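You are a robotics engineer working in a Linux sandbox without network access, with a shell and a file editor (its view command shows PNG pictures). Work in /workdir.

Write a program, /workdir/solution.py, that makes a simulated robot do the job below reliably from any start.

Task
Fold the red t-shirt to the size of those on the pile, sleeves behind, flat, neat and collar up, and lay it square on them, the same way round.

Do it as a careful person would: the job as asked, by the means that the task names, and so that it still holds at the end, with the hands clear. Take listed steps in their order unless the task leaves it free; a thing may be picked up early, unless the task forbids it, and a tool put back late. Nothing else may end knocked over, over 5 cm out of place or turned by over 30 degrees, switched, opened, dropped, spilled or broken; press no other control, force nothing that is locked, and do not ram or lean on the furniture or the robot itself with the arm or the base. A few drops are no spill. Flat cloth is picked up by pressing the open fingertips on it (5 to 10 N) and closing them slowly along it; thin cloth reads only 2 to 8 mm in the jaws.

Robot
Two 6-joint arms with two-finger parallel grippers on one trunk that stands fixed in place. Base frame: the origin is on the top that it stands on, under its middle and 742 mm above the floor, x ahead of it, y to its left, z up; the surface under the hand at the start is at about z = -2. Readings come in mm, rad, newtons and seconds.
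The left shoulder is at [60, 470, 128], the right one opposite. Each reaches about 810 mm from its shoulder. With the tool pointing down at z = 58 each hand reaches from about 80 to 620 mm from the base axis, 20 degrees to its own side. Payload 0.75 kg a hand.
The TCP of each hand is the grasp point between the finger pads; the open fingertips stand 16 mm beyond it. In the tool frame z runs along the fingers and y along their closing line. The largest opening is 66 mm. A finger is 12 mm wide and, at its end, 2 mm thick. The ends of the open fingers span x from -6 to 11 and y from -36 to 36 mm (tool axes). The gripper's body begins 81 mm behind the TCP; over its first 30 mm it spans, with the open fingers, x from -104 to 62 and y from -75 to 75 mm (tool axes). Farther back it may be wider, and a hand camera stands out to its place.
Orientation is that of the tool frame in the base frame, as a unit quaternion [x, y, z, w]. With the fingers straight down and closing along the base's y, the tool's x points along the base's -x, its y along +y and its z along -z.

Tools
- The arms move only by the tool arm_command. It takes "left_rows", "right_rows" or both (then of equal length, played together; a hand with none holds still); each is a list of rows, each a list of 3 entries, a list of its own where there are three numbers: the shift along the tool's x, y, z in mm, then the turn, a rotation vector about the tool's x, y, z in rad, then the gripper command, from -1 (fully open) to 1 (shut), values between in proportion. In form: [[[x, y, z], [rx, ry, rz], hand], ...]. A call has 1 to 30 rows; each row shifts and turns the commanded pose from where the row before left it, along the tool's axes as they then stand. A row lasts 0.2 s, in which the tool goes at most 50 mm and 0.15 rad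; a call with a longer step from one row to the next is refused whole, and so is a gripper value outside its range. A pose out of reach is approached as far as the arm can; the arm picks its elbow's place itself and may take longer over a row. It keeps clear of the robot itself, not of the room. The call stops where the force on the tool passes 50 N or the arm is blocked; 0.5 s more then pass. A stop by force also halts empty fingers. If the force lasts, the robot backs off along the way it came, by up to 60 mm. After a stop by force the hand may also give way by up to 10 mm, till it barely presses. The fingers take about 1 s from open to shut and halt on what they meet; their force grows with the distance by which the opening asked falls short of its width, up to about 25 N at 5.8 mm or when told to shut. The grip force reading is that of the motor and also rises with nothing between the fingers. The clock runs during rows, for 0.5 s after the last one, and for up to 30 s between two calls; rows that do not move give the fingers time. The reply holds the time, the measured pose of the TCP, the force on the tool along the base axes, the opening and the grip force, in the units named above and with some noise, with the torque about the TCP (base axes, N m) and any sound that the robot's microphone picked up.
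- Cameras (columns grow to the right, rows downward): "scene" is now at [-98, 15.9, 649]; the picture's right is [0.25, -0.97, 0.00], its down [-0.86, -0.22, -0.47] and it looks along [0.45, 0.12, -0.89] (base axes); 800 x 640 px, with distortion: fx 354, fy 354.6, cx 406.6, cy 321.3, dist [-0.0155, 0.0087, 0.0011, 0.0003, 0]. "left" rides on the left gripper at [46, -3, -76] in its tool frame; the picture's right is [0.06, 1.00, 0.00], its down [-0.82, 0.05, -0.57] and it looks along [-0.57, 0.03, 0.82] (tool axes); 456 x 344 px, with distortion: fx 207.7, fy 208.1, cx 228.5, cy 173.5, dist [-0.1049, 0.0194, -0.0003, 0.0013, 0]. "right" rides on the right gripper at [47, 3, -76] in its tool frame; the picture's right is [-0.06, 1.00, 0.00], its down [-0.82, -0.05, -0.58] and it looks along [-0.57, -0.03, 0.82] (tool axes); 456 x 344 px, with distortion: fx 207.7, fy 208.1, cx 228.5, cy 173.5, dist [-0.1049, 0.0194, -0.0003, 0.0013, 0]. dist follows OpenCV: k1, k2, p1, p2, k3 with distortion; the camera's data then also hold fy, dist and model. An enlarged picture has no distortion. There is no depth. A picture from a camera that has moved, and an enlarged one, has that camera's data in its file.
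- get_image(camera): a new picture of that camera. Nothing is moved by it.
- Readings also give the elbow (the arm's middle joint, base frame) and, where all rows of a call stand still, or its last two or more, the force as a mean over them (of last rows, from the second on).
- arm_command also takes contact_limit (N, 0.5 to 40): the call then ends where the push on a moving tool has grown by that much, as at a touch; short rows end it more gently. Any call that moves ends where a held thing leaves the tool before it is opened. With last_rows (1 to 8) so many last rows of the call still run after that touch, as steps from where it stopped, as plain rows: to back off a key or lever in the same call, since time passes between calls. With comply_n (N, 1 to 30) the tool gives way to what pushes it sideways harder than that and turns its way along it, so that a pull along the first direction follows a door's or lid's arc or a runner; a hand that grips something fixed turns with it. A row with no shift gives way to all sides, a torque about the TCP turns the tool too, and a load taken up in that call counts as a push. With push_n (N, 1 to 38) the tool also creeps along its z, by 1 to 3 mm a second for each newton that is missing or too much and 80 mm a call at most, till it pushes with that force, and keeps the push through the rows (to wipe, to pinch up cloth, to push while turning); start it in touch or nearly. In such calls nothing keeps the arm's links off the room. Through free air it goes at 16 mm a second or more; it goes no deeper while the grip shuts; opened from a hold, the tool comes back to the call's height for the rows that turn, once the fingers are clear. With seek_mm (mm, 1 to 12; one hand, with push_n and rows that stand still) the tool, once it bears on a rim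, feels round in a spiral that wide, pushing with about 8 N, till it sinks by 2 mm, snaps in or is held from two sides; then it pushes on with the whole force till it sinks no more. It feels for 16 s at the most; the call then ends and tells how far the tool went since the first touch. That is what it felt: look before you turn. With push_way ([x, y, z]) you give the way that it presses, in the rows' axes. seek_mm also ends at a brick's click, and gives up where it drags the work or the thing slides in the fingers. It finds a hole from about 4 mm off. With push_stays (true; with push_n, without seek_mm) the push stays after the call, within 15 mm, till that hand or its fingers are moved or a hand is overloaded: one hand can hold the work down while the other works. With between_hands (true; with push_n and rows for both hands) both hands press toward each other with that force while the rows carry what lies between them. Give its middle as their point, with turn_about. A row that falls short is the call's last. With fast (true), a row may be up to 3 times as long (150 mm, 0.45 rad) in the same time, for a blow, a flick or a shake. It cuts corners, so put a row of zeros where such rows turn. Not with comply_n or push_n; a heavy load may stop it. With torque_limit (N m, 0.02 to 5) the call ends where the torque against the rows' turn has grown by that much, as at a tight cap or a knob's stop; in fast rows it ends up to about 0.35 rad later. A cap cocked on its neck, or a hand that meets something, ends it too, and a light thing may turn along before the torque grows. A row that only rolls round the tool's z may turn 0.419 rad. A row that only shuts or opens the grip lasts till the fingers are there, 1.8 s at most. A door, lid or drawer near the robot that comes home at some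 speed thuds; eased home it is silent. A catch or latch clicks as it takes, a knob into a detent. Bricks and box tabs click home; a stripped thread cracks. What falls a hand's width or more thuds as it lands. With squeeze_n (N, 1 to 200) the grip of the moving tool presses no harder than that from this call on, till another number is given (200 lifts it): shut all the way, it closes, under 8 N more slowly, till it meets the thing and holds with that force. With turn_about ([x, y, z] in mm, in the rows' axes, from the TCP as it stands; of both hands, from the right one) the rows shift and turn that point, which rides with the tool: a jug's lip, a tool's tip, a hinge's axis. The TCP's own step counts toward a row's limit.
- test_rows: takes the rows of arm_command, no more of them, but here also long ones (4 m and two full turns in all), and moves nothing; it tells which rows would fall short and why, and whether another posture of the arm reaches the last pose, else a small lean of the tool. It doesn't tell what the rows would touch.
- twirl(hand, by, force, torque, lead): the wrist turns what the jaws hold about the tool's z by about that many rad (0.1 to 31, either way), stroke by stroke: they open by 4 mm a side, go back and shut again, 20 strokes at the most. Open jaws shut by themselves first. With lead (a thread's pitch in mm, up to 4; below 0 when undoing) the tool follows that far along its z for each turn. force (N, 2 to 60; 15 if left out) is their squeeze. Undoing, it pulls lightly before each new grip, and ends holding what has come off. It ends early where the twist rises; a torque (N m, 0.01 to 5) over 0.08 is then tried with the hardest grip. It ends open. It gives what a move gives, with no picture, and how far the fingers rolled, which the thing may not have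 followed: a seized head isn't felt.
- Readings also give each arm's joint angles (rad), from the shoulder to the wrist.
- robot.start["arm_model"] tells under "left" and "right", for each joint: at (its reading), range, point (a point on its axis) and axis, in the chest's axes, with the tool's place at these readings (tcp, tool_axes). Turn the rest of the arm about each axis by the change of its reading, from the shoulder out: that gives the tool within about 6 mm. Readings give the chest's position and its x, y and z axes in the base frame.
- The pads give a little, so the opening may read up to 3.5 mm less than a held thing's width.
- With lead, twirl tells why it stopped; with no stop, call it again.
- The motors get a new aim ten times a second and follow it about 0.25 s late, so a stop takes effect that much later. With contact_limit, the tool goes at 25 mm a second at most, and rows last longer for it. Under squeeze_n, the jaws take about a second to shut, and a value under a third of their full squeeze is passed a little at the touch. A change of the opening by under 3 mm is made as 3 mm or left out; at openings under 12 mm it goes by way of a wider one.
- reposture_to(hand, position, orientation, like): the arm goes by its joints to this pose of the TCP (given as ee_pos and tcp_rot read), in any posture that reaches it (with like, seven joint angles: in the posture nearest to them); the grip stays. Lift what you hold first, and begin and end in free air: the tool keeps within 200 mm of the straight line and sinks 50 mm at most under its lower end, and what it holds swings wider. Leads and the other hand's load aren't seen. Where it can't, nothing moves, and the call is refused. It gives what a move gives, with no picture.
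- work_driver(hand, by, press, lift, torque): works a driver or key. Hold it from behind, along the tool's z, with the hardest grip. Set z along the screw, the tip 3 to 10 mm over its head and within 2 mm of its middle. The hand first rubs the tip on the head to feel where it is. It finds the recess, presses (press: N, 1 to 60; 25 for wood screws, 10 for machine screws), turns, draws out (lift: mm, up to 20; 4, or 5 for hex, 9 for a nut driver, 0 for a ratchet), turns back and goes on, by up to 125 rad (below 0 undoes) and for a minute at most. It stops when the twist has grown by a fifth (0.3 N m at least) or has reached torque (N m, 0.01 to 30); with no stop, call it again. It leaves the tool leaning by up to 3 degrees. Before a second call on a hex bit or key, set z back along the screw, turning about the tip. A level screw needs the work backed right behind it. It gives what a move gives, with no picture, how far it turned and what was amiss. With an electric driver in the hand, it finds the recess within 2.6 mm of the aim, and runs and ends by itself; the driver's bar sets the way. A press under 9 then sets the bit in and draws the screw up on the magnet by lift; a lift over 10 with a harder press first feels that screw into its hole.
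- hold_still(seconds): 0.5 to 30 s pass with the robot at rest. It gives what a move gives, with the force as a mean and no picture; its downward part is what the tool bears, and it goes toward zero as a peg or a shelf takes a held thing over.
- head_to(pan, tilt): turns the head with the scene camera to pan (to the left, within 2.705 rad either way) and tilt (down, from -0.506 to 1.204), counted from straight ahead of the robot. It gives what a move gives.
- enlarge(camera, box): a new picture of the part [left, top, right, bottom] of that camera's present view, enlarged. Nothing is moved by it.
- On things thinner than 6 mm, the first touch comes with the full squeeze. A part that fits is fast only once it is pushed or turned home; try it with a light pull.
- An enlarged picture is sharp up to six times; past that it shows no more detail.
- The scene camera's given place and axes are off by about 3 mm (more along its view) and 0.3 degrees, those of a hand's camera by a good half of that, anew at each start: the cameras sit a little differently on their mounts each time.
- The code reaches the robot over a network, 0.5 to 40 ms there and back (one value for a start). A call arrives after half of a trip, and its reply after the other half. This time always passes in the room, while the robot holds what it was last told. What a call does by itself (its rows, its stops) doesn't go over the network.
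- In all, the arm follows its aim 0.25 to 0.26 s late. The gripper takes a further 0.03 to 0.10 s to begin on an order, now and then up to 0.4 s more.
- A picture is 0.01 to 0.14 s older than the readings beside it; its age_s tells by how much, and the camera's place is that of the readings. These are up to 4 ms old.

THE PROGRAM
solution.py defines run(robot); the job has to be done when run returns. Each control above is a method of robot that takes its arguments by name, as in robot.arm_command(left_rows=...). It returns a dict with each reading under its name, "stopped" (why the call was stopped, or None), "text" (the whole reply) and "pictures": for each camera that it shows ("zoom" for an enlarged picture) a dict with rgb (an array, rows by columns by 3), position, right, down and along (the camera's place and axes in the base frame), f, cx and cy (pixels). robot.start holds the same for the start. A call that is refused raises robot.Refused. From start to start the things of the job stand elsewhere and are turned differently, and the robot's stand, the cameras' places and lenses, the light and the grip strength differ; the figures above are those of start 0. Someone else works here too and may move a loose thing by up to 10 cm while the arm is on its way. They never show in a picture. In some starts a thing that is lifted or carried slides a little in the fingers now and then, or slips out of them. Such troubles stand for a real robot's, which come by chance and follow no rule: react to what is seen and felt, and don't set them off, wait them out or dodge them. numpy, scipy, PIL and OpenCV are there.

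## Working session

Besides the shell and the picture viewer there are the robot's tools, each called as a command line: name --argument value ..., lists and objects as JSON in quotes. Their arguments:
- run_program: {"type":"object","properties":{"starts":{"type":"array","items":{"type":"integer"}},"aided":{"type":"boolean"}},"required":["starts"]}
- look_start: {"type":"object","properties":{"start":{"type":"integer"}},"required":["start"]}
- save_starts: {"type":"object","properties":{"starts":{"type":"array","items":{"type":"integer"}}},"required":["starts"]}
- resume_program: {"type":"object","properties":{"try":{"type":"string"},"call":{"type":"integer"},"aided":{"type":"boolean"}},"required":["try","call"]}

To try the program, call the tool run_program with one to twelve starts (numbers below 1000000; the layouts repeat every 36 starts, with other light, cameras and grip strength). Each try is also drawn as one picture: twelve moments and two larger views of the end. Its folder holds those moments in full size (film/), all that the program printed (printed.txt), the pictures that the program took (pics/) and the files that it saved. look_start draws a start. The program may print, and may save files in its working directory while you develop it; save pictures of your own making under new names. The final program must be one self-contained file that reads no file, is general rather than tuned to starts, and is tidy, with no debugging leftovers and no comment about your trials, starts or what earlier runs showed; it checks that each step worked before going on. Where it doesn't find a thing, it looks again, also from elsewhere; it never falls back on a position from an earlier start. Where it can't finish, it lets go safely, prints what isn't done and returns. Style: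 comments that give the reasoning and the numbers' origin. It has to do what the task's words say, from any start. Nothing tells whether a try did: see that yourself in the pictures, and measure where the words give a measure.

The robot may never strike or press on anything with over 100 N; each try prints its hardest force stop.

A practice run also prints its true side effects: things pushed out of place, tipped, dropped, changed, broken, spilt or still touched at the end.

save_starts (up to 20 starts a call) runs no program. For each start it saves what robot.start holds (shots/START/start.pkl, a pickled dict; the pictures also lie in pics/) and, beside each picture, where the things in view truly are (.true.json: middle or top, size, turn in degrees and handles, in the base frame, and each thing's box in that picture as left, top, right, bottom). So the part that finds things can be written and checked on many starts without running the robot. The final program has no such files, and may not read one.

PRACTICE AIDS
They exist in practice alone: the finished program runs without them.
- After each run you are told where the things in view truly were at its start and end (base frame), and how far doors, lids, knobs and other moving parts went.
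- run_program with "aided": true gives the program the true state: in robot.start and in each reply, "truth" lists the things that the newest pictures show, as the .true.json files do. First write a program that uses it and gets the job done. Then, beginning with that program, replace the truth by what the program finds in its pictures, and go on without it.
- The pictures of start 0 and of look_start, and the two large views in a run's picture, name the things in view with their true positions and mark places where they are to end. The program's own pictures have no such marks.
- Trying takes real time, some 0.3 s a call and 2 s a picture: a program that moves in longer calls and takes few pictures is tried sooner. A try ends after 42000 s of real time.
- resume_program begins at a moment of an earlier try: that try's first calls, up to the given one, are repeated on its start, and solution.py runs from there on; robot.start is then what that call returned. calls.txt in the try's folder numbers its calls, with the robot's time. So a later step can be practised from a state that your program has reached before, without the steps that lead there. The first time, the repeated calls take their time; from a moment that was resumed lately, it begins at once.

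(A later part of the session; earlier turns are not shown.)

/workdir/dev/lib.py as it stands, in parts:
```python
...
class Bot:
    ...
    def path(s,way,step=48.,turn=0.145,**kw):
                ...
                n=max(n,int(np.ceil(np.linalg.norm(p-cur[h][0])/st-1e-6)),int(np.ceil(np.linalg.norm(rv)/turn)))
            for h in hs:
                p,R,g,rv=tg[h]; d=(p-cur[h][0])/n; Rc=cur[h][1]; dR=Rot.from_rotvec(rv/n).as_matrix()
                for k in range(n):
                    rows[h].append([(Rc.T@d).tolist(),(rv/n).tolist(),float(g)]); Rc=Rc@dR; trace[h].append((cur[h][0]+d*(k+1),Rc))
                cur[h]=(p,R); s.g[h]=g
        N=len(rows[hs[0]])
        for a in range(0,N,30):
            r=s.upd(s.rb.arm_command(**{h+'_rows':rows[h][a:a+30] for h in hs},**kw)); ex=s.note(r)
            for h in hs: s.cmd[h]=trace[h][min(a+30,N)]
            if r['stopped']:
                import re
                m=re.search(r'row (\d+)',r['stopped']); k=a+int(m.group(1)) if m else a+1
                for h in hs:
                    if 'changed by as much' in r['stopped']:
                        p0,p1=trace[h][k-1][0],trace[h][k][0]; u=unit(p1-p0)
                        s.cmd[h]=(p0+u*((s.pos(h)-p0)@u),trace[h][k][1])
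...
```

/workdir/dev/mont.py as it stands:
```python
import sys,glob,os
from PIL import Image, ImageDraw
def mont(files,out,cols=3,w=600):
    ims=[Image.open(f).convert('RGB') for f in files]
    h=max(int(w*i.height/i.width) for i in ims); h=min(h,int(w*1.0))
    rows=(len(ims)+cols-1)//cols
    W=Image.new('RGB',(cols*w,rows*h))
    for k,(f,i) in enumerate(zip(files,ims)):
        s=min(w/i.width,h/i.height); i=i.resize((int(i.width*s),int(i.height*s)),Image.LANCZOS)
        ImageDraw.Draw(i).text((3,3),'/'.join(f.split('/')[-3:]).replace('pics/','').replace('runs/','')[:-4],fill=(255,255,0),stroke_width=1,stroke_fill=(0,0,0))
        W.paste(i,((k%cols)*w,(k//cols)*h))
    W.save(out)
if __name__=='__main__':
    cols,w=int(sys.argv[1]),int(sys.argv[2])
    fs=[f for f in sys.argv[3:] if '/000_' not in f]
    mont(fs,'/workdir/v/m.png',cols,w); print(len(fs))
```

```bash
cd /workdir; R=runs/026_start8; cat $R/log.txt | cut -c1-170 | grep -v stop | tail -18; python dev/mont.py 4 380 $R/t[134].png $(ls $R/pics/*zoom.png | tail -3 | head -2) $R/t6.png; tail -32 $R/calls.txt | tr '\n' ';' | sed 's/arm_command/a/g'
```

```text
[  205  83.0] arc | l [262.5 399.4 199.1] F[0.5 0.8 0.9] o25.0 g0.0 | r [269.  149.8  36.1] F[0.3 2.4 2.5] o2.0 g19.7 
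   T {'centre': [350, 141, 2], 'top_z': 35, 'own_corners': [[577, 251, 9], [555, 111, 18], [244, 159, 19], [254, 342, 12]], 'lies_open': 0.7, 'neck': [153, 116, -4]}
[  261  93.2] shut | l [274.3 339.4  13.8] F[-3.5  0.9  7.7] o1.9 g20.5 | r [ 264.9 -256.   198.3] F[0.3 1.  0.5] o25.0 g0.1 
[  293  96.7] arc | l [267.5  72.1  30.6] F[-2.7  4.6  0.4] o1.7 g19.4 | r [ 264.9 -256.   198.3] F[ 0.8 -0.2  0.9] o25.0 g0.2 
   T {'centre': [352, 118, 4], 'top_z': 43, 'own_corners': [[580, 195, 3], [555, 111, 18], [248, 154, 17], [255, 89, 22]], 'lies_open': 0.53, 'neck': [154, 119, -4]}
hem 575.5 120.5
[  360 108.9] shut | l [576.8 118.   18.4] F[-0.3 -1.5  6.2] o1.9 g20.4 | r [ 265.  -256.2  198.4] F[0.8 0.8 1. ] o25.0 g0.0 
[  402 113.6] arc | l [209.7 110.   30. ] F[ 1.1 -0.6  2.7] o1.9 g19.9 | r [ 265.  -256.2  198.4] F[0.8 0.4 1. ] o25.0 g0.0 
   T {'centre': [293, 117, 11], 'top_z': 49, 'own_corners': [[225, 122, 25], [244, 126, 8], [255, 157, 7], [258, 87, 4]], 'lies_open': 0.27, 'neck': [163, 121, -4]}
{'left': (np.float64(380.90909090909093), np.float64(185.0)), 'right': (np.float64(389.0), np.float64(45.0))}
[  446 127.4] pushed | l [262.9 399.6 187.7] F[-1.5  0.8 -1. ] o21.9 g0.0 | r [ 293.  -300.5  156.5] F[-0.8  0.3 -2.4] o66.0 g0.0 
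   T {'centre': [293, 117, 11], 'top_z': 49, 'own_corners': [[225, 122, 25], [244, 126, 8], [255, 157, 7], [258, 87, 4]], 'lies_open': 0.27, 'neck': [163, 121, -4]}
[  562 141.3] shut | l [393.1 188.   24.5] F[-1.4  0.   8.6] o4.1 g20.6 | r [402.8  48.6  20.5] F[-0.1 -1.5  5.1] o0.0 g25.6 
   T {'centre': [310, 126, 24], 'top_z': 101, 'own_corners': [[241, 133, 17], [263, 133, 8], [269, 165, 9], [280, 97, 3]], 'lies_open': 0.26, 'neck': [183, 121, -4]}
[  612 145.8] over | l [325.3 -81.7 295.6] F[-4.5 10.  -7.2] o3.6 g18.9 | r [ 374.4 -228.9  295.5] F[3.1 2.7 1.8] o0.0 g26.0 
   T {'centre': [322, -89, 138], 'top_z': 287, 'own_corners': [[233, -104, 141], [286, -116, 45], [328, -33, 88], [280, -103, 89]], 'lies_open': 0.13, 'neck': [379, -74, 
[  649 149.1] laid | l [ 165.6 -143.7   72.9] F[ 0.6 -1.4  2.1] o3.6 g18.5 | r [ 212.5 -290.4   70.8] F[0.5 0.4 2.3] o0.0 g25.6 
   T {'centre': [275, -112, 55], 'top_z': 131, 'own_corners': [[212, -110, 31], [287, -128, 37], [306, -50, 51], [290, -126, 39]], 'lies_open': 0.19, 'neck': [369, -66, 1
6
49 96.7 s a;50 98.0 s a;51 100.1 s a;52 100.1 s enlarge;53 103.2 s a;54 103.3 s get_image;55 106.1 s a;56 108.9 s a;57 113.6 s a;58 115.3 s a;59 117.3 s a;60 117.3 s enlarge;61 118.8 s head_to;62 121.7 s a;63 123.5 s a;64 127.4 s a;65 129.5 s a;66 129.5 s get_image;67 129.5 s enlarge;68 133.0 s a;69 135.0 s a;70 136.1 s a;71 138.2 s a;72 141.3 s a;73 143.1 s a;74 143.2 s enlarge;75 145.8 s a;76 145.8 s enlarge;77 149.1 s a;78 150.8 s a;79 155.0 s a;80 155.0 s enlarge;
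```

View /workdir/v/m.png

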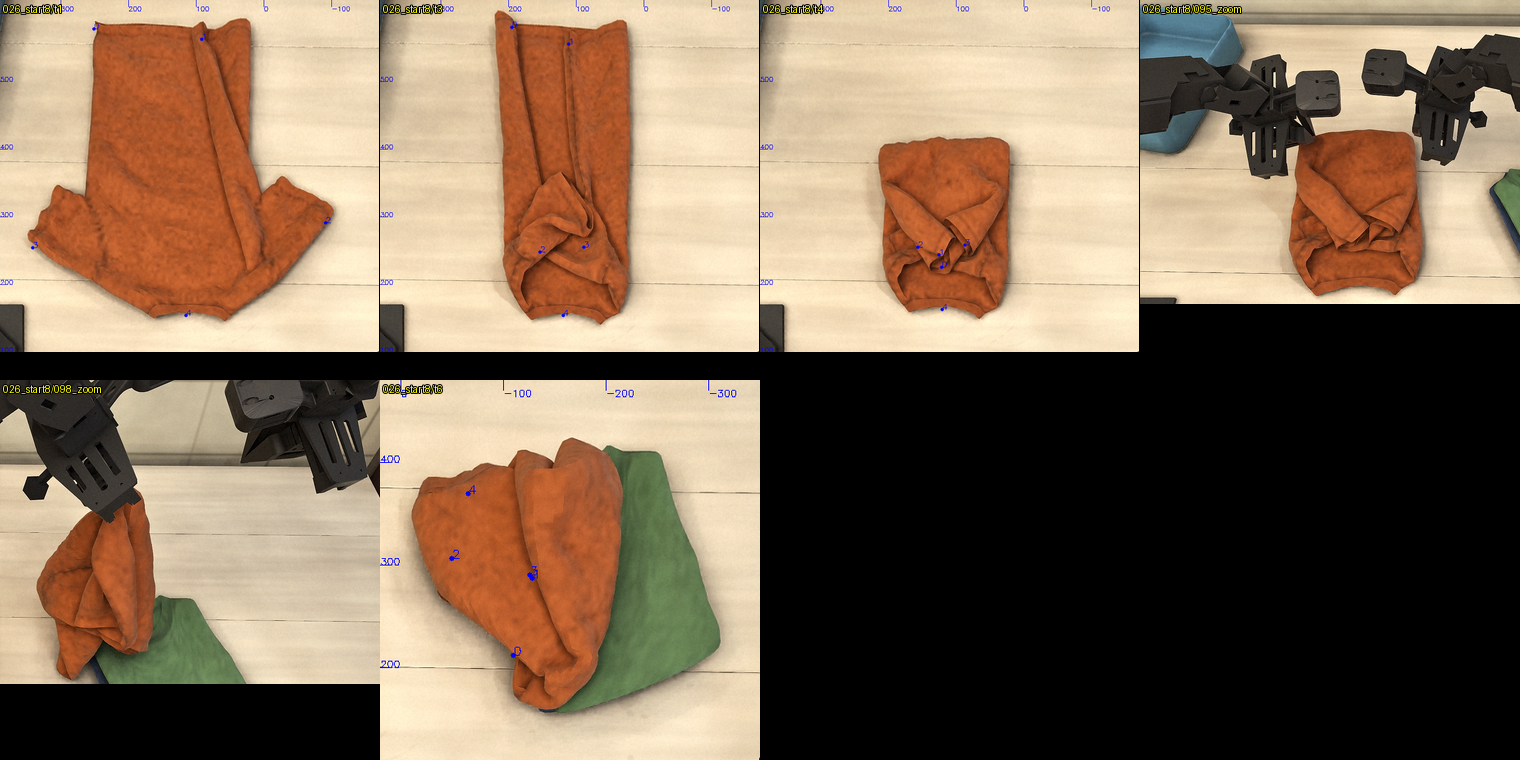

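```bash
cd /workdir && ls && ls dev runs && cat dev/lib.py
```

```text
dev
pics
runs
shots
solution.py
start0
v
dev:
__pycache__
hv.py
late.py
lg.sh
lib.py
mont.py
place.py

runs:
003_start0
004_start0
005_start0
006_start1
006_start12
006_start2
006_start5
007_start1
007_start12
007_start2
008_start8
009_start0
009_start11
009_start19
009_start29
009_start6
009_start7
010_start11
011_start11
012_start1
012_start10
012_start12
012_start13
012_start15
012_start16
012_start2
012_start3
012_start4
012_start5
012_start8
012_start9
013_start8
014_start8
015_start8
016_start8
017_start8
018_start8
019_start8
020_start8
021_start8
022_start8
023_start8
024_start8
025_start8
026_start8
import numpy as np, time, cv2, pickle, json
from scipy.spatial.transform import Rotation as Rot, Slerp
from PIL import Image
np.set_printoptions(precision=1, suppress=True, linewidth=200)
A=lambda *a: np.array(a[0] if len(a)==1 else a, float)
SH={'left':A(60,470,128),'right':A(60,-470,128)}
DOWN=np.diag([-1.,1.,-1.])
def Rz(a): return Rot.from_rotvec([0,0,a]).as_matrix()
def unit(v): v=np.asarray(v,float); return v/max(np.linalg.norm(v),1e-9)
def ori(yaw=0., tilt=0., toward=0.):
    """yaw: heading of tool -x ; tilt: fingers lean toward heading `toward`"""
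    ax=A(np.sin(toward),-np.cos(toward),0)
    return Rot.from_rotvec(ax*tilt).as_matrix()@Rz(yaw)@DOWN
def heading(h,p): d=np.asarray(p)[:2]-SH[h][:2]; return np.arctan2(d[1],d[0])
def need_tilt(h,p,lim=585.):
    d=np.hypot(*(np.asarray(p)[:2]-SH[h][:2]))
    for t in np.radians(np.arange(0,121,1.)):
        if np.hypot(d-200*np.sin(t),p[2]+200*np.cos(t)-128)<=lim: return t
    return None
def auto(h,p,yaw=None,mint=0.):
    hd=heading(h,p); t=need_tilt(h,p)
    if t is None: print('UNREACHABLE',h,p); t=np.radians(70)
    return ori(hd if yaw is None else yaw,max(t,mint),hd)
def project(pic,P):
    P=np.atleast_2d(P)-pic['position']; x=P@pic['right']; y=P@pic['down']; z=P@pic['along']
    x,y=x/z,y/z
    if 'dist' in pic:
        k1,k2,p1,p2,k3=pic['dist']; r2=x*x+y*y; s=1+k1*r2+k2*r2**2+k3*r2**3
        x,y=x*s+2*p1*x*y+p2*(r2+2*x*x), y*s+p1*(r2+2*y*y)+2*p2*x*y
    return np.c_[pic['f']*x+pic['cx'],pic.get('fy',pic['f'])*y+pic['cy']]
def rays(pic,uv):
    uv=np.atleast_2d(np.asarray(uv,float))
    K=A([[pic['f'],0,pic['cx']],[0,pic.get('fy',pic['f']),pic['cy']],[0,0,1]])
    n=cv2.undistortPoints(uv[:,None],K,np.asarray(pic.get('dist',np.zeros(5)),float))[:,0]
    return n[:,:1]*pic['right']+n[:,1:]*pic['down']+pic['along']
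def on_plane(pic,uv,z):
    d=rays(pic,uv); return pic['position']+d*((z-pic['position'][2])/d[:,2:])
def topview(pic,x0=0,x1=750,y0=-450,y1=550,z=0.,s=1.):
    xs=np.arange(x1,x0,-s); ys=np.arange(y1,y0,-s)
    X,Y=np.meshgrid(xs,ys,indexing='ij')
    uv=project(pic,np.c_[X.ravel(),Y.ravel(),np.full(X.size,z)]).astype(np.float32).reshape(*X.shape,2)
    return cv2.remap(pic['rgb'],uv[...,0],uv[...,1],cv2.INTER_LINEAR)
class Bot:
    def __init__(s,robot):
        s.rb=robot; s.r=dict(robot.start); s.t0=time.time(); s.n=0
        if 'left_ee_pos' not in s.r: s.upd(robot.hold_still(seconds=0.5))
        s.g={h:(1. if s.r[h+'_opening']<12 else 1-2*s.r[h+'_opening']/66) for h in SH}
        s.g={h:float(np.clip(v,-1,1)) for h,v in s.g.items()}
        s.scene=None; s.cmd={h:(s.pos(h),s.rot(h)) for h in SH}
    def upd(s,r):
        s.r.update(r); return r
    def pos(s,h): return A(s.r[h+'_ee_pos'])
    def rot(s,h): return Rot.from_quat(s.r[h+'_tcp_rot']).as_matrix()
    def say(s,tag=''):
        print(f"[{time.time()-s.t0:5.0f} {s.r['time']:5.1f}] {tag}",*[f"| {h[0]} {s.pos(h)} F{A(s.r[h+'_contact_force'])} o{s.r[h+'_opening']} g{s.r[h+'_grip_force']}" for h in SH], s.r.get('stopped') or '',flush=True)
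    def truth(s):
        for t in s.r.get('truth',[]):
            if t['name']=='red t-shirt':
                print('   T',{k:(np.array(v).astype(int).tolist() if k!='lies_open' else v) for k,v in t.items() if k not in('name','box','corners')},flush=True); return t
    def note(s,r):
        ex=[l for l in r['text'].split('\n') if not any(l.startswith(x) for x in('time','left_','right_','chest','head','left joints','right joints','stops so far')) and 'changed by as much' not in l]
        if ex: print('   >>',[e[:200] for e in ex])
        return ex
    def path(s,way,step=48.,turn=0.145,**kw):
        """way: {hand:[(p,R,g),...]} equal number of legs"""
        hs=list(way); cur=dict(s.cmd); rows={h:[] for h in hs}; trace={h:[cur[h]] for h in hs}; g0=dict(s.g)
        for i in range(len(way[hs[0]])):
            n=1; tg={}
            for h in hs:
                w=way[h][i]; p=cur[h][0] if w[0] is None else A(w[0]); R=cur[h][1] if len(w)<2 or w[1] is None else w[1]
                g=s.g[h] if len(w)<3 or w[2] is None else w[2]
                rv=Rot.from_matrix(cur[h][1].T@R).as_rotvec(); tg[h]=(p,R,g,rv)
                st=step[i] if np.ndim(step) else step
                n=max(n,int(np.ceil(np.linalg.norm(p-cur[h][0])/st-1e-6)),int(np.ceil(np.linalg.norm(rv)/turn)))
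            for h in hs:
                p,R,g,rv=tg[h]; d=(p-cur[h][0])/n; Rc=cur[h][1]; dR=Rot.from_rotvec(rv/n).as_matrix()
                for k in range(n):
                    rows[h].append([(Rc.T@d).tolist(),(rv/n).tolist(),float(g)]); Rc=Rc@dR; trace[h].append((cur[h][0]+d*(k+1),Rc))
                cur[h]=(p,R); s.g[h]=g
        N=len(rows[hs[0]])
        for a in range(0,N,30):
            r=s.upd(s.rb.arm_command(**{h+'_rows':rows[h][a:a+30] for h in hs},**kw)); ex=s.note(r)
            for h in hs: s.cmd[h]=trace[h][min(a+30,N)]
            if r['stopped']:
                import re
                m=re.search(r'row (\d+)',r['stopped']); k=a+int(m.group(1)) if m else a+1
                for h in hs:
                    if 'changed by as much' in r['stopped']:
                        p0,p1=trace[h][k-1][0],trace[h][k][0]; u=unit(p1-p0)
                        s.cmd[h]=(p0+u*((s.pos(h)-p0)@u),trace[h][k][1])
                    else: s.cmd[h]=(s.pos(h),s.rot(h))
                break
        for h in hs:
            if np.linalg.norm(s.cmd[h][0]-s.pos(h))>32: print('   resync',h,s.cmd[h][0],s.pos(h)); s.cmd[h]=(s.pos(h),s.rot(h))
        return r
    def go(s,h,p,R=None,g=None,**kw): return s.path({h:[(p,R,g)]},**kw)
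    def still(s,gs,**kw):
        """gs {hand:[g,...]}"""
        r=s.upd(s.rb.arm_command(**{h+'_rows':[[[0,0,0],[0,0,0],float(g)] for g in v] for h,v in gs.items()},**kw))
        for h,v in gs.items(): s.g[h]=float(v[-1])
        ex=[l for l in r['text'].split('\n') if not any(l.startswith(x) for x in('time','left_','right_','chest','head','left joints','right joints'))]
        if ex: print('   >>',ex)
        return r
    def pic(s,cam='scene'):
        r=s.rb.get_image(camera=cam); s.r['truth']=r.get('truth',[]); p=r['pictures'][cam]
        if cam=='scene': s.scene=p
        return p
    def zoom(s,box,cam='scene'):
        r=s.rb.enlarge(camera=cam,box=[int(b) for b in box]); s.r['truth']=r.get('truth',[]); return r['pictures']['zoom']
    def zoom_at(s,P,pad=10):
        uv=project(s.scene or s.pic(),P); b=np.r_[uv.min(0)-pad,uv.max(0)+pad]; b=np.clip(b,0,[800,640,800,640])
        return s.zoom(b)
    def head(s,pan,tilt): s.upd(s.rb.head_to(pan=pan,tilt=tilt)); s.scene=None
    def save(s,name,rgb): Image.fromarray(rgb).save(name+'.png')
def gopen(mm): return 1-2*mm/66.
def table_shot(b,name,x0=50,x1=680,y0=-200,y1=450):
    z=b.zoom_at([[x,y,0] for x in(x0,x1) for y in(y0,y1)],0)
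    tv=topview(z,x0,x1,y0,y1,s=0.8).copy()
    t=b.truth()
    pickle.dump((z,t),open(name+'.pkl','wb'))
    for x in range(100,x1,100): cv2.putText(tv,str(x),(0,int((x1-x)/.8)),0,.4,(0,0,255)); cv2.line(tv,(0,int((x1-x)/.8)),(12,int((x1-x)/.8)),(0,0,255))
    for y in range(-400,y1,100): cv2.putText(tv,str(y),(int((y1-y)/.8),20),0,.4,(0,0,255)); cv2.line(tv,(int((y1-y)/.8),0),(int((y1-y)/.8),12),(0,0,255))
    if t:
        for i,c in enumerate(t['own_corners']+[t['neck']]): 
            q=(int((y1-c[1])/.8),int((x1-c[0])/.8)); cv2.circle(tv,q,3,(0,0,255),-1); cv2.putText(tv,str(i),q,0,.5,(0,0,255))
    b.save(name,tv); return z,t
def ik(h,p,R):
    """heading, upper-arm lean, elbow bend, forearm roll, wrist pitch, tool roll (right-arm signs)"""
    w=np.asarray(p)-199.7*R[:,2]-SH[h]; q1=np.arctan2(w[1],w[0]); r=np.hypot(w[0],w[1]); d=np.hypot(r,w[2])
    a,c=305.9,300.
    if d>=a+c: return None
    lean=np.arctan2(r,w[2])-np.arccos((a*a+d*d-c*c)/(2*a*d)); bend=np.pi-np.arccos((a*a+c*c-d*d)/(2*a*c))
    F=Rot.from_euler('ZY',[q1,lean+bend]).as_matrix()
    q4,q5,q6=Rot.from_matrix(F.T@R).as_euler('ZYZ')
    return A(q1,lean-0.196,bend+0.196,q4,q5,q6)

import os
def start_no(): return int(os.getcwd().split('start')[-1])
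def ok(h,p,R):
    q=ik(h,p,R)
    if q is None: return False
    roll=(q[5]+np.pi)%(2*np.pi)-np.pi
    return q[2]>0.62 and q[2]<3.0 and q[4]<2.1 and -1.7<q[1]<1.2
def auto(h,p,yaw=None,mint=0.):
    hd=heading(h,p)
    for t in np.arange(mint,2.0,0.02):
        R=ori(hd if yaw is None else yaw,t,hd)
        if ok(h,p,R): return R
    print('UNREACHABLE',h,p); return ori(hd if yaw is None else yaw,1.0,hd)
def tcp_for(h,tip,yaw,mint=0.):
    tip=A(tip); R=auto(h,tip+[0,0,16],yaw,mint); R=auto(h,tip-16*R[:,2],yaw,mint); return tip-16*R[:,2],R
def legs(b,way,yaws,mint=0.,seg=90.,**kw):
    """way {h:[tip,...]}; tilt follows"""
    hs=list(way); out={h:[] for h in hs}; cur={h:b.cmd[h][0]+16*b.cmd[h][1][:,2] for h in hs}
    for i in range(len(way[hs[0]])):
        n=max(1,max(int(np.ceil(np.linalg.norm(A(way[h][i])-cur[h])/seg)) for h in hs))
        for h in hs:
            for k in range(n): out[h].append(tcp_for(h,cur[h]+(A(way[h][i])-cur[h])*(k+1)/n,yaws[h],mint))
            cur[h]=A(way[h][i])
    return b.path(out,**kw)
def press_depth(h,p): return 2+1.1*(np.linalg.norm((A(p)-SH[h])[:2])/200)**2
def pinch(b,pts,yaws,zt,opening=40,hover=45,mint=0.,high=140,**kw):
    hs=list(pts); w={}
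    for h in hs:
        p,R=tcp_for(h,[*pts[h][:2],zt+hover],yaws[h],mint); ph,Rh=tcp_for(h,[*pts[h][:2],zt+high],yaws[h],mint)
        w[h]=[(ph,Rh,gopen(opening)),(p,R)]
    b.path(w); 
    left=list(hs)
    for it in range(6):
        r=b.path({h:[(b.cmd[h][0]*[1,1,0]+[0,0,zt],)] for h in left},step=5,contact_limit=5)
        if not r['stopped']: break
        left=[h for h in left if h+' hand' not in r['stopped']]
        if not left: break
    b.say('touch')
    b.path({h:[(b.cmd[h][0]-[0,0,press_depth(h,b.cmd[h][0])],),(None,None,1)] for h in hs},**kw); b.say('shut')
def park(b,hs=('left','right')):
    b.path({h:[(b.cmd[h][0]+[0,0,90],auto(h,b.cmd[h][0]+[0,0,90],yaw_of(b.cmd[h][1]))),((230,470 if h=='left' else -470,260),ori(0))] for h in hs})
def yaw_of(R):
    z=R[:,2]; ax=np.cross(z,[0,0,-1]); s=np.linalg.norm(ax)
    Q=Rot.from_rotvec(ax/s*np.arctan2(s,-z[2])).as_matrix()@R if s>1e-6 else R
    return np.arctan2(-Q[1,0],-Q[0,0])
import sys
def quiet(): sys.stdout=open('log.txt','w',buffering=1)
def fold_over(b,h,src,dst,yaw,zt,zend=18,opening=32,rise=0.36,yaw2=None,mint=0.):
    src=A(src[0],src[1],zt); dst=A(dst[0],dst[1],zt)
    pinch(b,{h:src},{h:yaw},zt,opening=opening,hover=30,high=90,mint=mint)
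    L=np.linalg.norm(dst-src); w=[]
    for a in np.linspace(0,np.pi,8)[1:]:
        f=(1-np.cos(a))/2
        w.append(tcp_for(h,src+(dst-src)*f+[0,0,np.sin(a)*L*rise+zend*f+10*(1-f)],yaw if yaw2 is None else yaw+(yaw2-yaw)*f,mint))
    p,R=w[-1]
    w+=[(p,R,gopen(25)),(p-R[:,2]*70,R)]
    b.path({h:w},step=30); b.say('folded')

def wrap_yaw(y,ref):
    return ref+(y-ref+np.pi/2)%np.pi-np.pi/2
def closing_yaw(c,ref): return wrap_yaw(np.arctan2(c[1],c[0])-np.pi/2,ref)
def stage1(b,yc=120,**kw):
    b.head(0.25,0.95); b.pic(); t=b.truth(); c=A(t['centre']); oc=A(t['own_corners']); zt=oc[0,2]-1
    d=oc[3]-oc[2]; a=np.arctan2(d[1],d[0])-np.radians(53.7); P=lambda x,y: c+Rz(a)@A(x,y,0)
    pts={'left':P(44,108),'right':P(-53,-71)}; W=410
    yaws={'left':a+np.radians(-30),'right':a+np.radians(80)}
    pinch(b,pts,yaws,zt,opening=34,mint=0.2,**kw)
    xa,xb=150,500; yaws={'left':-1.3,'right':1.3}
    legs(b,{'left':[pts['left']+[0,0,120],(xa+70,yc+W/2,420)],'right':[pts['right']+[0,0,120],(xa+70,yc-W/2,420)]},yaws); b.say('up')
    b.zoom_at([(220,yc+300,450),(220,yc-300,450),(220,yc,0)]); b.truth()
    legs(b,{'left':[(xa,yc+W/2,370),(xb,yc+W/2,20)],'right':[(xa,yc-W/2,370),(xb,yc-W/2,20)]},yaws); b.say('laid')
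    b.still({'left':[0],'right':[0]}); park(b)
    return zt

def lev(h,tip,c,mint=0.):
    """closing line level along heading c, fingers leaning away from the shoulder as little as possible"""
    tip=A(tip); hd=heading(h,tip); yaw=wrap_yaw(c-np.pi/2,hd)
    for t in np.arange(mint,1.2,0.02):
        R=ori(yaw,t,yaw)
        if ok(h,tip-16*R[:,2],R) and ok(h,tip-16*R[:,2]+[0,0,40],R): return tip-16*R[:,2],R
    print('UNREACH lev',h,tip); return tip-16*R[:,2],R
def pinch2(b,pts,cs,zt,opening=30,hover=25,high=90,mint=0.,extra=0,pics=False):
    hs=list(pts); w={}
    for h in hs:
        p,R=lev(h,[*pts[h][:2],zt],cs[h],mint)
        w[h]=[(p+[0,0,high]-R[:,2]*[40,40,0],R,gopen(opening)),(p+[0,0,hover],R)]
    b.path(w)
    if pics:
        for h in hs: b.pic(h)
    left=list(hs)
    for it in range(6):
        r=b.path({h:[(b.cmd[h][0]*[1,1,0]+[0,0,zt-5],)] for h in left},step=5,contact_limit=5)
        if not r['stopped']: break
        b.say('stop')
        left=[h for h in left if h+' hand' not in r['stopped'] or (b.pos(h)+16*b.rot(h)[:,2])[2]>zt+20]
        if not left: break
    b.path({h:[(b.cmd[h][0]-[0,0,extra+press_depth(h,b.cmd[h][0])],),(None,None,1)] for h in hs},squeeze_n=24); b.say('shut')
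def tip_of(b,h): return b.cmd[h][0]+16*b.cmd[h][1][:,2]
def arc(b,dst,rise=.33,zend=18,step=30,mint=0.,zt=-5):
    w={}
    for h in dst:
        src=tip_of(b,h); src[2]=zt; d=A(*dst[h][:2],zt); L=np.linalg.norm(d-src); yaw=yaw_of(b.cmd[h][1]); w[h]=[]
        for a in np.linspace(0,np.pi,8)[1:]:
            f=(1-np.cos(a))/2; w[h].append(tcp_for(h,src+(d-src)*f+[0,0,np.sin(a)*L*rise+zend*f+10*(1-f)],yaw,mint))
    b.path(w,step=step); b.say('arc')
def release(b,hs,op=25,back=70):
    b.path({h:[(None,None,gopen(op)),(b.cmd[h][0]-b.cmd[h][1][:,2]*back,)] for h in hs})
def thing(b,n): return [t for t in b.r['truth'] if n in t['name']][0]
def push(b,h,p,n,D,zt,tilt=.6):
    """tips start at p, lean toward heading n, travel D"""
    R=ori(n,tilt,n); t=A(*p[:2],zt)-16*R[:,2]
    b.path({h:[(t+[0,0,130],R,-1),(t+[0,0,25],R)]}); b.go(h,t-[0,0,8],step=5,contact_limit=5); b.say('table')
    q=b.cmd[h][0]+[0,0,6]; D=A(*D[:2],0)
    b.path({h:[(q,),(q+D,),(q+D-unit(D)*25+[0,0,10],),(q+D-unit(D)*40+[0,0,140],)]},step=[20,20,30,48]); b.say('pushed')
```

```bash
cd /workdir && cat dev/late.py && cat solution.py && cat dev/hv.py dev/mont.py dev/place.py
```

```text
from lib import *
zt=-5
def shot(b,n,y=-165):
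    z,t=table_shot(b,n,110,480,y-185,y+185)
def transfer(b,pts,opening=54,wipe=25,back=25,mint=.6,zend=12):
    g=thing(b,'green'); C=A(g['corners']); zp=g['top_z']; C=C[np.argsort(C[:,0])]; near=C[:2].mean(0); far=C[2:].mean(0); u=unit((far-near)*[1,1,0]); near[2]=far[2]=zp; v=A(-u[1],u[0],0); pa=np.arctan2(u[1],u[0]); print(near,far,pa)
    s=near+u*15; e=far-u*back
    pinch2(b,pts,{'left':-.012,'right':-.012},zt,pics=True,opening=opening,hover=35,extra=2,mint=mint)
    m=(tip_of(b,'left')+tip_of(b,'right'))/2; W=np.linalg.norm(tip_of(b,'left')-tip_of(b,'right'))/2+1
    def both(ms,step):
        b.path({h:[tcp_for(h,A(p)+Rz(a)@A(0,sg*W,0),a-sg*np.pi/2,mint) for p,a in ms] for h,sg in(('left',1),('right',-1))},step=step)
    top=A(265,m[1],0)
    both([(m+[8,0,50],0)],25); b.zoom_at([(120,230,0),(120,-10,0),(265,110,60)]); b.truth()
    both([(m+(top-m)*f+[0,0,z],0) for f,z in((.3,100),(1,220),(1,290))],35); b.say('up'); b.zoom_at([(265,270,320),(265,-60,320),(265,110,0)]); b.truth()
    both([(s+[0,0,250],pa)],35); b.say('over'); b.zoom_at([s+(0,170,300),s+(0,-170,300),s+(0,0,-40)]); b.truth()
    L=200
    both([(s+[0,0,L],pa)]+[(s+(e-s)*(a+np.sin(a*np.pi/2))/2+[0,0,zend+(L-10-zend)*(1-a+np.cos(a*np.pi/2))/2],pa) for a in np.linspace(0,1,7)[1:]],25); b.say('laid'); shot(b,'t2')
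    b.path({h:[(None,None,gopen(26)),(b.cmd[h][0]+u*wipe+[0,0,6],),(b.cmd[h][0]+u*wipe-b.cmd[h][1][:,2]*70,)] for h in SH},step=[20,15,40]); park(b); shot(b,'t3')
def side_R(sg,a,e,pitch=0.):
    """sg=+1 left hand; a = heading of collar direction; tool +x toward the fold end; pitch>0 = collar end up"""
    u=Rz(a)@A(1,0,0); v=Rz(a)@A(0,1,0); z=-sg*v*np.cos(e)-A(0,0,np.sin(e)); up=-sg*v*np.sin(e)+A(0,0,np.cos(e))
    x=-u*np.cos(pitch)-up*np.sin(pitch); return np.c_[x,np.cross(z,x),z],up
def sides(b,ms,step,e,**kw):
    """ms: (mid of tips, half width, heading, pitch, grip)"""
    w={}
    for h,sg in(('left',1),('right',-1)):
        w[h]=[]
        for p,W,a,pitch,g in ms:
            R,up=side_R(sg,a,e,pitch); w[h].append((A(p)+Rz(a)@A(0,sg*W,0)-16*R[:,2],R,g))
    return b.path(w,step=step,**kw)
def pile_pose(b):
    g=thing(b,'green'); C=A(g['corners']); zp=g['top_z']; C=C[np.argsort(C[:,0])]; near=C[:2].mean(0); far=C[2:].mean(0); u=unit((far-near)*[1,1,0]); near[2]=far[2]=zp; return near,far,u,np.arctan2(u[1],u[0])
def scoop(b,m,half,a=0.,e=.6,depth=28):
    dv,dz=35*np.sin(e),35*np.cos(e); m=A(m[0],m[1],zt+dz); W=half+18-dv
    sides(b,[(m+[0,0,90],W+30,a,0,-1),(m+[0,0,20],W,a,0,-1)],48,e); b.say('side')
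    left=list(SH)
    for it in range(6):
        r=b.path({h:[(b.cmd[h][0]*[1,1,0]+[0,0,zt+dz-12],)] for h in left},step=5,contact_limit=5); b.say('stop')
        if not r['stopped']: break
        left=[h for h in left if h+' hand' not in r['stopped']]
        if not left: break
    v=Rz(a)@A(0,1,0)
    b.path({h:[(b.cmd[h][0]-[0,0,6],),(b.cmd[h][0]-sg*v*(18+depth)-[0,0,9],)] for h,sg in(('left',1),('right',-1))},step=8); b.say('in'); b.pic('left'); b.pic('right')
    b.path({h:[(None,None,1)] for h in SH},squeeze_n=24); b.say('shut')
    return m,W-18-depth
def flip(b,pts,mint=.5,opening=46,s_in=5,e_in=22):
    near,far,u,pa=pile_pose(b); s=far-u*s_in; e=near+u*e_in
    pinch2(b,pts,{'left':0,'right':0},zt,opening=opening,hover=45,extra=2,mint=mint)
    m=(tip_of(b,'left')+tip_of(b,'right'))/2; W=np.linalg.norm(tip_of(b,'left')-tip_of(b,'right'))/2+2
    def both(ms,step):
        b.path({h:[tcp_for(h,A(p)+Rz(a)@A(0,sg*W,0),a-sg*np.pi/2,mint) for p,a in ms] for h,sg in(('left',1),('right',-1))},step=step)
    top=A(m[0]-90,m[1],0)
    both([(m+(top-m)*f+[0,0,z],0) for f,z in((.3,100),(1,220),(1,290))],35); b.say('up'); b.zoom_at([(265,270,320),(265,-60,320),(265,110,0)]); b.truth()
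    both([(s+[0,0,250],pa)],35); b.say('over'); b.zoom_at([s+(0,170,300),s+(0,-170,300),s+(0,0,-40)]); b.truth()
    L=205
    both([(s+[0,0,L],pa)]+[(s+(e-s)*(a+np.sin(a*np.pi/2))/2+[0,0,18+(L-28)*(1-a+np.cos(a*np.pi/2))/2],pa) for a in np.linspace(0,1,7)[1:]],25); b.say('laid')
    release(b,['left','right'],op=36); park(b); shot(b,'t6')
import sys; sys.path.insert(0,'/workdir/dev')
from late import *
def shot0(b,n):
    z,t=table_shot(b,n,100,620,-170,390); return z,A(t['own_corners'])
def away(b,h): b.go(h,(260,400 if h=='left' else -260,200),ori(-.8 if h=='left' else .8))
def outline(z,h):
    tv=topview(z,100,620,-170,390,z=h); m=(tv[...,0].astype(int)>1.5*tv[...,1]).astype(np.uint8); c=max(cv2.findContours(m,0,1)[0],key=len)[:,0]; return np.c_[620-c[:,1],390-c[:,0]].astype(float)
def run(robot):
    quiet(); b=Bot(robot); zt=-5
    o=A(147,113,zt); u=A(1,-.012,0); v=A(.012,1,0); P=lambda a,c,z=0: o+a*u+c*v+[0,0,z]
    H=np.pi/2
    for h,s in(('right',-1),('left',1)):
        pinch2(b,{h:P(408,152*s)},{h:H},zt,high=70)
        arc(b,{h:P(404,-5*s)},zend=10 if s<0 else 18); release(b,[h]); away(b,h)
    z,oc=shot0(b,'t1')
    for h,s,i in(('right',-1,2),('left',1,3)):
        pinch2(b,{h:oc[i]+u*10+v*s*2},{h:np.radians(70*s)},zt,high=70)
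        arc(b,{h:P(112,-42*s)},zend=18,rise=.38); release(b,[h]); away(b,h); z,oc=shot0(b,'t%d'%i)
    c=outline(z,5); k=c[c[:,0]>540]; ym=(k[:,1].max()+k[:,1].min())/2; xm=k[abs(k[:,1]-ym)<8,0].mean(); print('hem',xm,ym)
    pinch2(b,{'left':(xm-8,ym)},{'left':np.radians(15)},zt,pics=True,opening=36,hover=40,extra=2)
    arc(b,{'left':P(50,0)},zend=20,rise=.36); h='left'
    b.path({h:[(None,None,gopen(22)),(b.cmd[h][0]-u*25+[0,0,2],),(b.cmd[h][0]-u*25-b.cmd[h][1][:,2]*70,)]},step=[20,15,40]); away(b,h); z,oc=shot0(b,'t4')
    c=outline(z,20); k=c[c[:,0]>c[:,0].max()-60]; y0,y1=k[:,1].min()+24,k[:,1].max()-24
    pts={h:(k[abs(k[:,1]-y)<6,0].mean()-12,y) for h,y in(('left',y1),('right',y0))}; print(pts)
    b.head(0,0.95); c0=A(298,-366,0); D=A(-30,200,0); d=unit(D)
    push(b,'right',c0-d*115,np.radians(112),D+d*25,zt); b.go('right',(200,-500,260),ori(1.)); shot(b,'t5',-165)
    flip(b,pts)
import sys; sys.path.insert(0,'/workdir/dev')
from lib import *
def load(f):
    j=json.load(open(f[:-4]+'.json')); j=j.get('camera',j) if isinstance(j.get('camera'),dict) else j
    p={k:(A(v) if isinstance(v,list) else v) for k,v in j.items()}; p['rgb']=np.array(Image.open(f).convert('RGB')); return p
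if __name__=='__main__':
    outs=[]
    for hp,sp,c in [('024_start8/pics/074_left','022_start8/t3',(170,180)),('024_start8/pics/075_right','022_start8/t3',(165,43)),('022_start8/pics/071_left','022_start8/t3',(567,164)),('022_start8/pics/072_right','022_start8/t3',(567,52))]:
        p=load('/workdir/runs/'+hp+'.png'); z,_=pickle.load(open('/workdir/runs/'+sp+'.pkl','rb'))
        k=dict(x0=c[0]-70,x1=c[0]+70,y0=c[1]-70,y1=c[1]+70,s=.4)
        a=topview(p,z=-2,**k).copy(); s=topview(z,z=-3,**k); m=(s[...,0].astype(int)>1.5*s[...,1]).astype(np.uint8)
        cv2.drawContours(a,cv2.findContours(m,0,1)[0],-1,(0,0,255),1); cv2.circle(a,(175,175),3,(0,255,0),-1); outs.append(a)
    Image.fromarray(np.hstack(outs)).save('/workdir/v/m.png')
import sys,glob,os
from PIL import Image, ImageDraw
def mont(files,out,cols=3,w=600):
    ims=[Image.open(f).convert('RGB') for f in files]
    h=max(int(w*i.height/i.width) for i in ims); h=min(h,int(w*1.0))
    rows=(len(ims)+cols-1)//cols
    W=Image.new('RGB',(cols*w,rows*h))
    for k,(f,i) in enumerate(zip(files,ims)):
        s=min(w/i.width,h/i.height); i=i.resize((int(i.width*s),int(i.height*s)),Image.LANCZOS)
        ImageDraw.Draw(i).text((3,3),'/'.join(f.split('/')[-3:]).replace('pics/','').replace('runs/','')[:-4],fill=(255,255,0),stroke_width=1,stroke_fill=(0,0,0))
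        W.paste(i,((k%cols)*w,(k//cols)*h))
    W.save(out)
if __name__=='__main__':
    cols,w=int(sys.argv[1]),int(sys.argv[2])
    fs=[f for f in sys.argv[3:] if '/000_' not in f]
    mont(fs,'/workdir/v/m.png',cols,w); print(len(fs))
import json,glob,numpy as np,cv2
T=np.array([(0,51),(8,60),(105,243),(187,198),(172,158),(430,157)],float); T=np.r_[T,T[::-1]*[1,-1]]
def ras(P):
    m=np.zeros((300,500),np.uint8); cv2.fillPoly(m,[np.round(np.c_[(P[:,1]+1000)/4,(P[:,0]+200)/4]).astype(np.int32)],1); return m
for s in range(36):
    th={t['name']:t for t in json.load(open(glob.glob(f'shots/{s}/pics/*scene*.true.json')[0]))['things']}
    g=np.array(th['folded green t-shirt']['corners'])[:,:2]; b=np.array(th['folded blue t-shirt']['corners'])[:,:2]
    ob=ras(cv2.convexHull(np.r_[g,b].astype(np.float32))[:,0])
    t=th.get('blue washing tub'); tub=np.zeros_like(ob)
    if t:
        a=np.radians(t['yaw']); R=np.array([[np.cos(a),-np.sin(a)],[np.sin(a),np.cos(a)]])
        tub=ras(np.array([(-135,-110),(135,-110),(135,110),(-135,110)])@R.T+t['centre'][:2])
    dp=cv2.distanceTransform(1-ob,cv2.DIST_L2,5)*4; dt=cv2.distanceTransform(1-tub,cv2.DIST_L2,5)*4
    okk=[]
    for yc in range(-100,260,10):
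        m=ras(T+[95,yc])>0
        if dp[m].min()>15 and dt[m].min()>10: okk.append(yc)
    print(s,'pile',np.array(th['folded green t-shirt']['centre'][:2]).astype(int),'tub',t and np.array(t['centre'][:2]).astype(int),t and t['yaw'],'heap',np.array(th['red t-shirt']['centre'][:2]).astype(int),'yc',okk[:1],okk[-1:])
```

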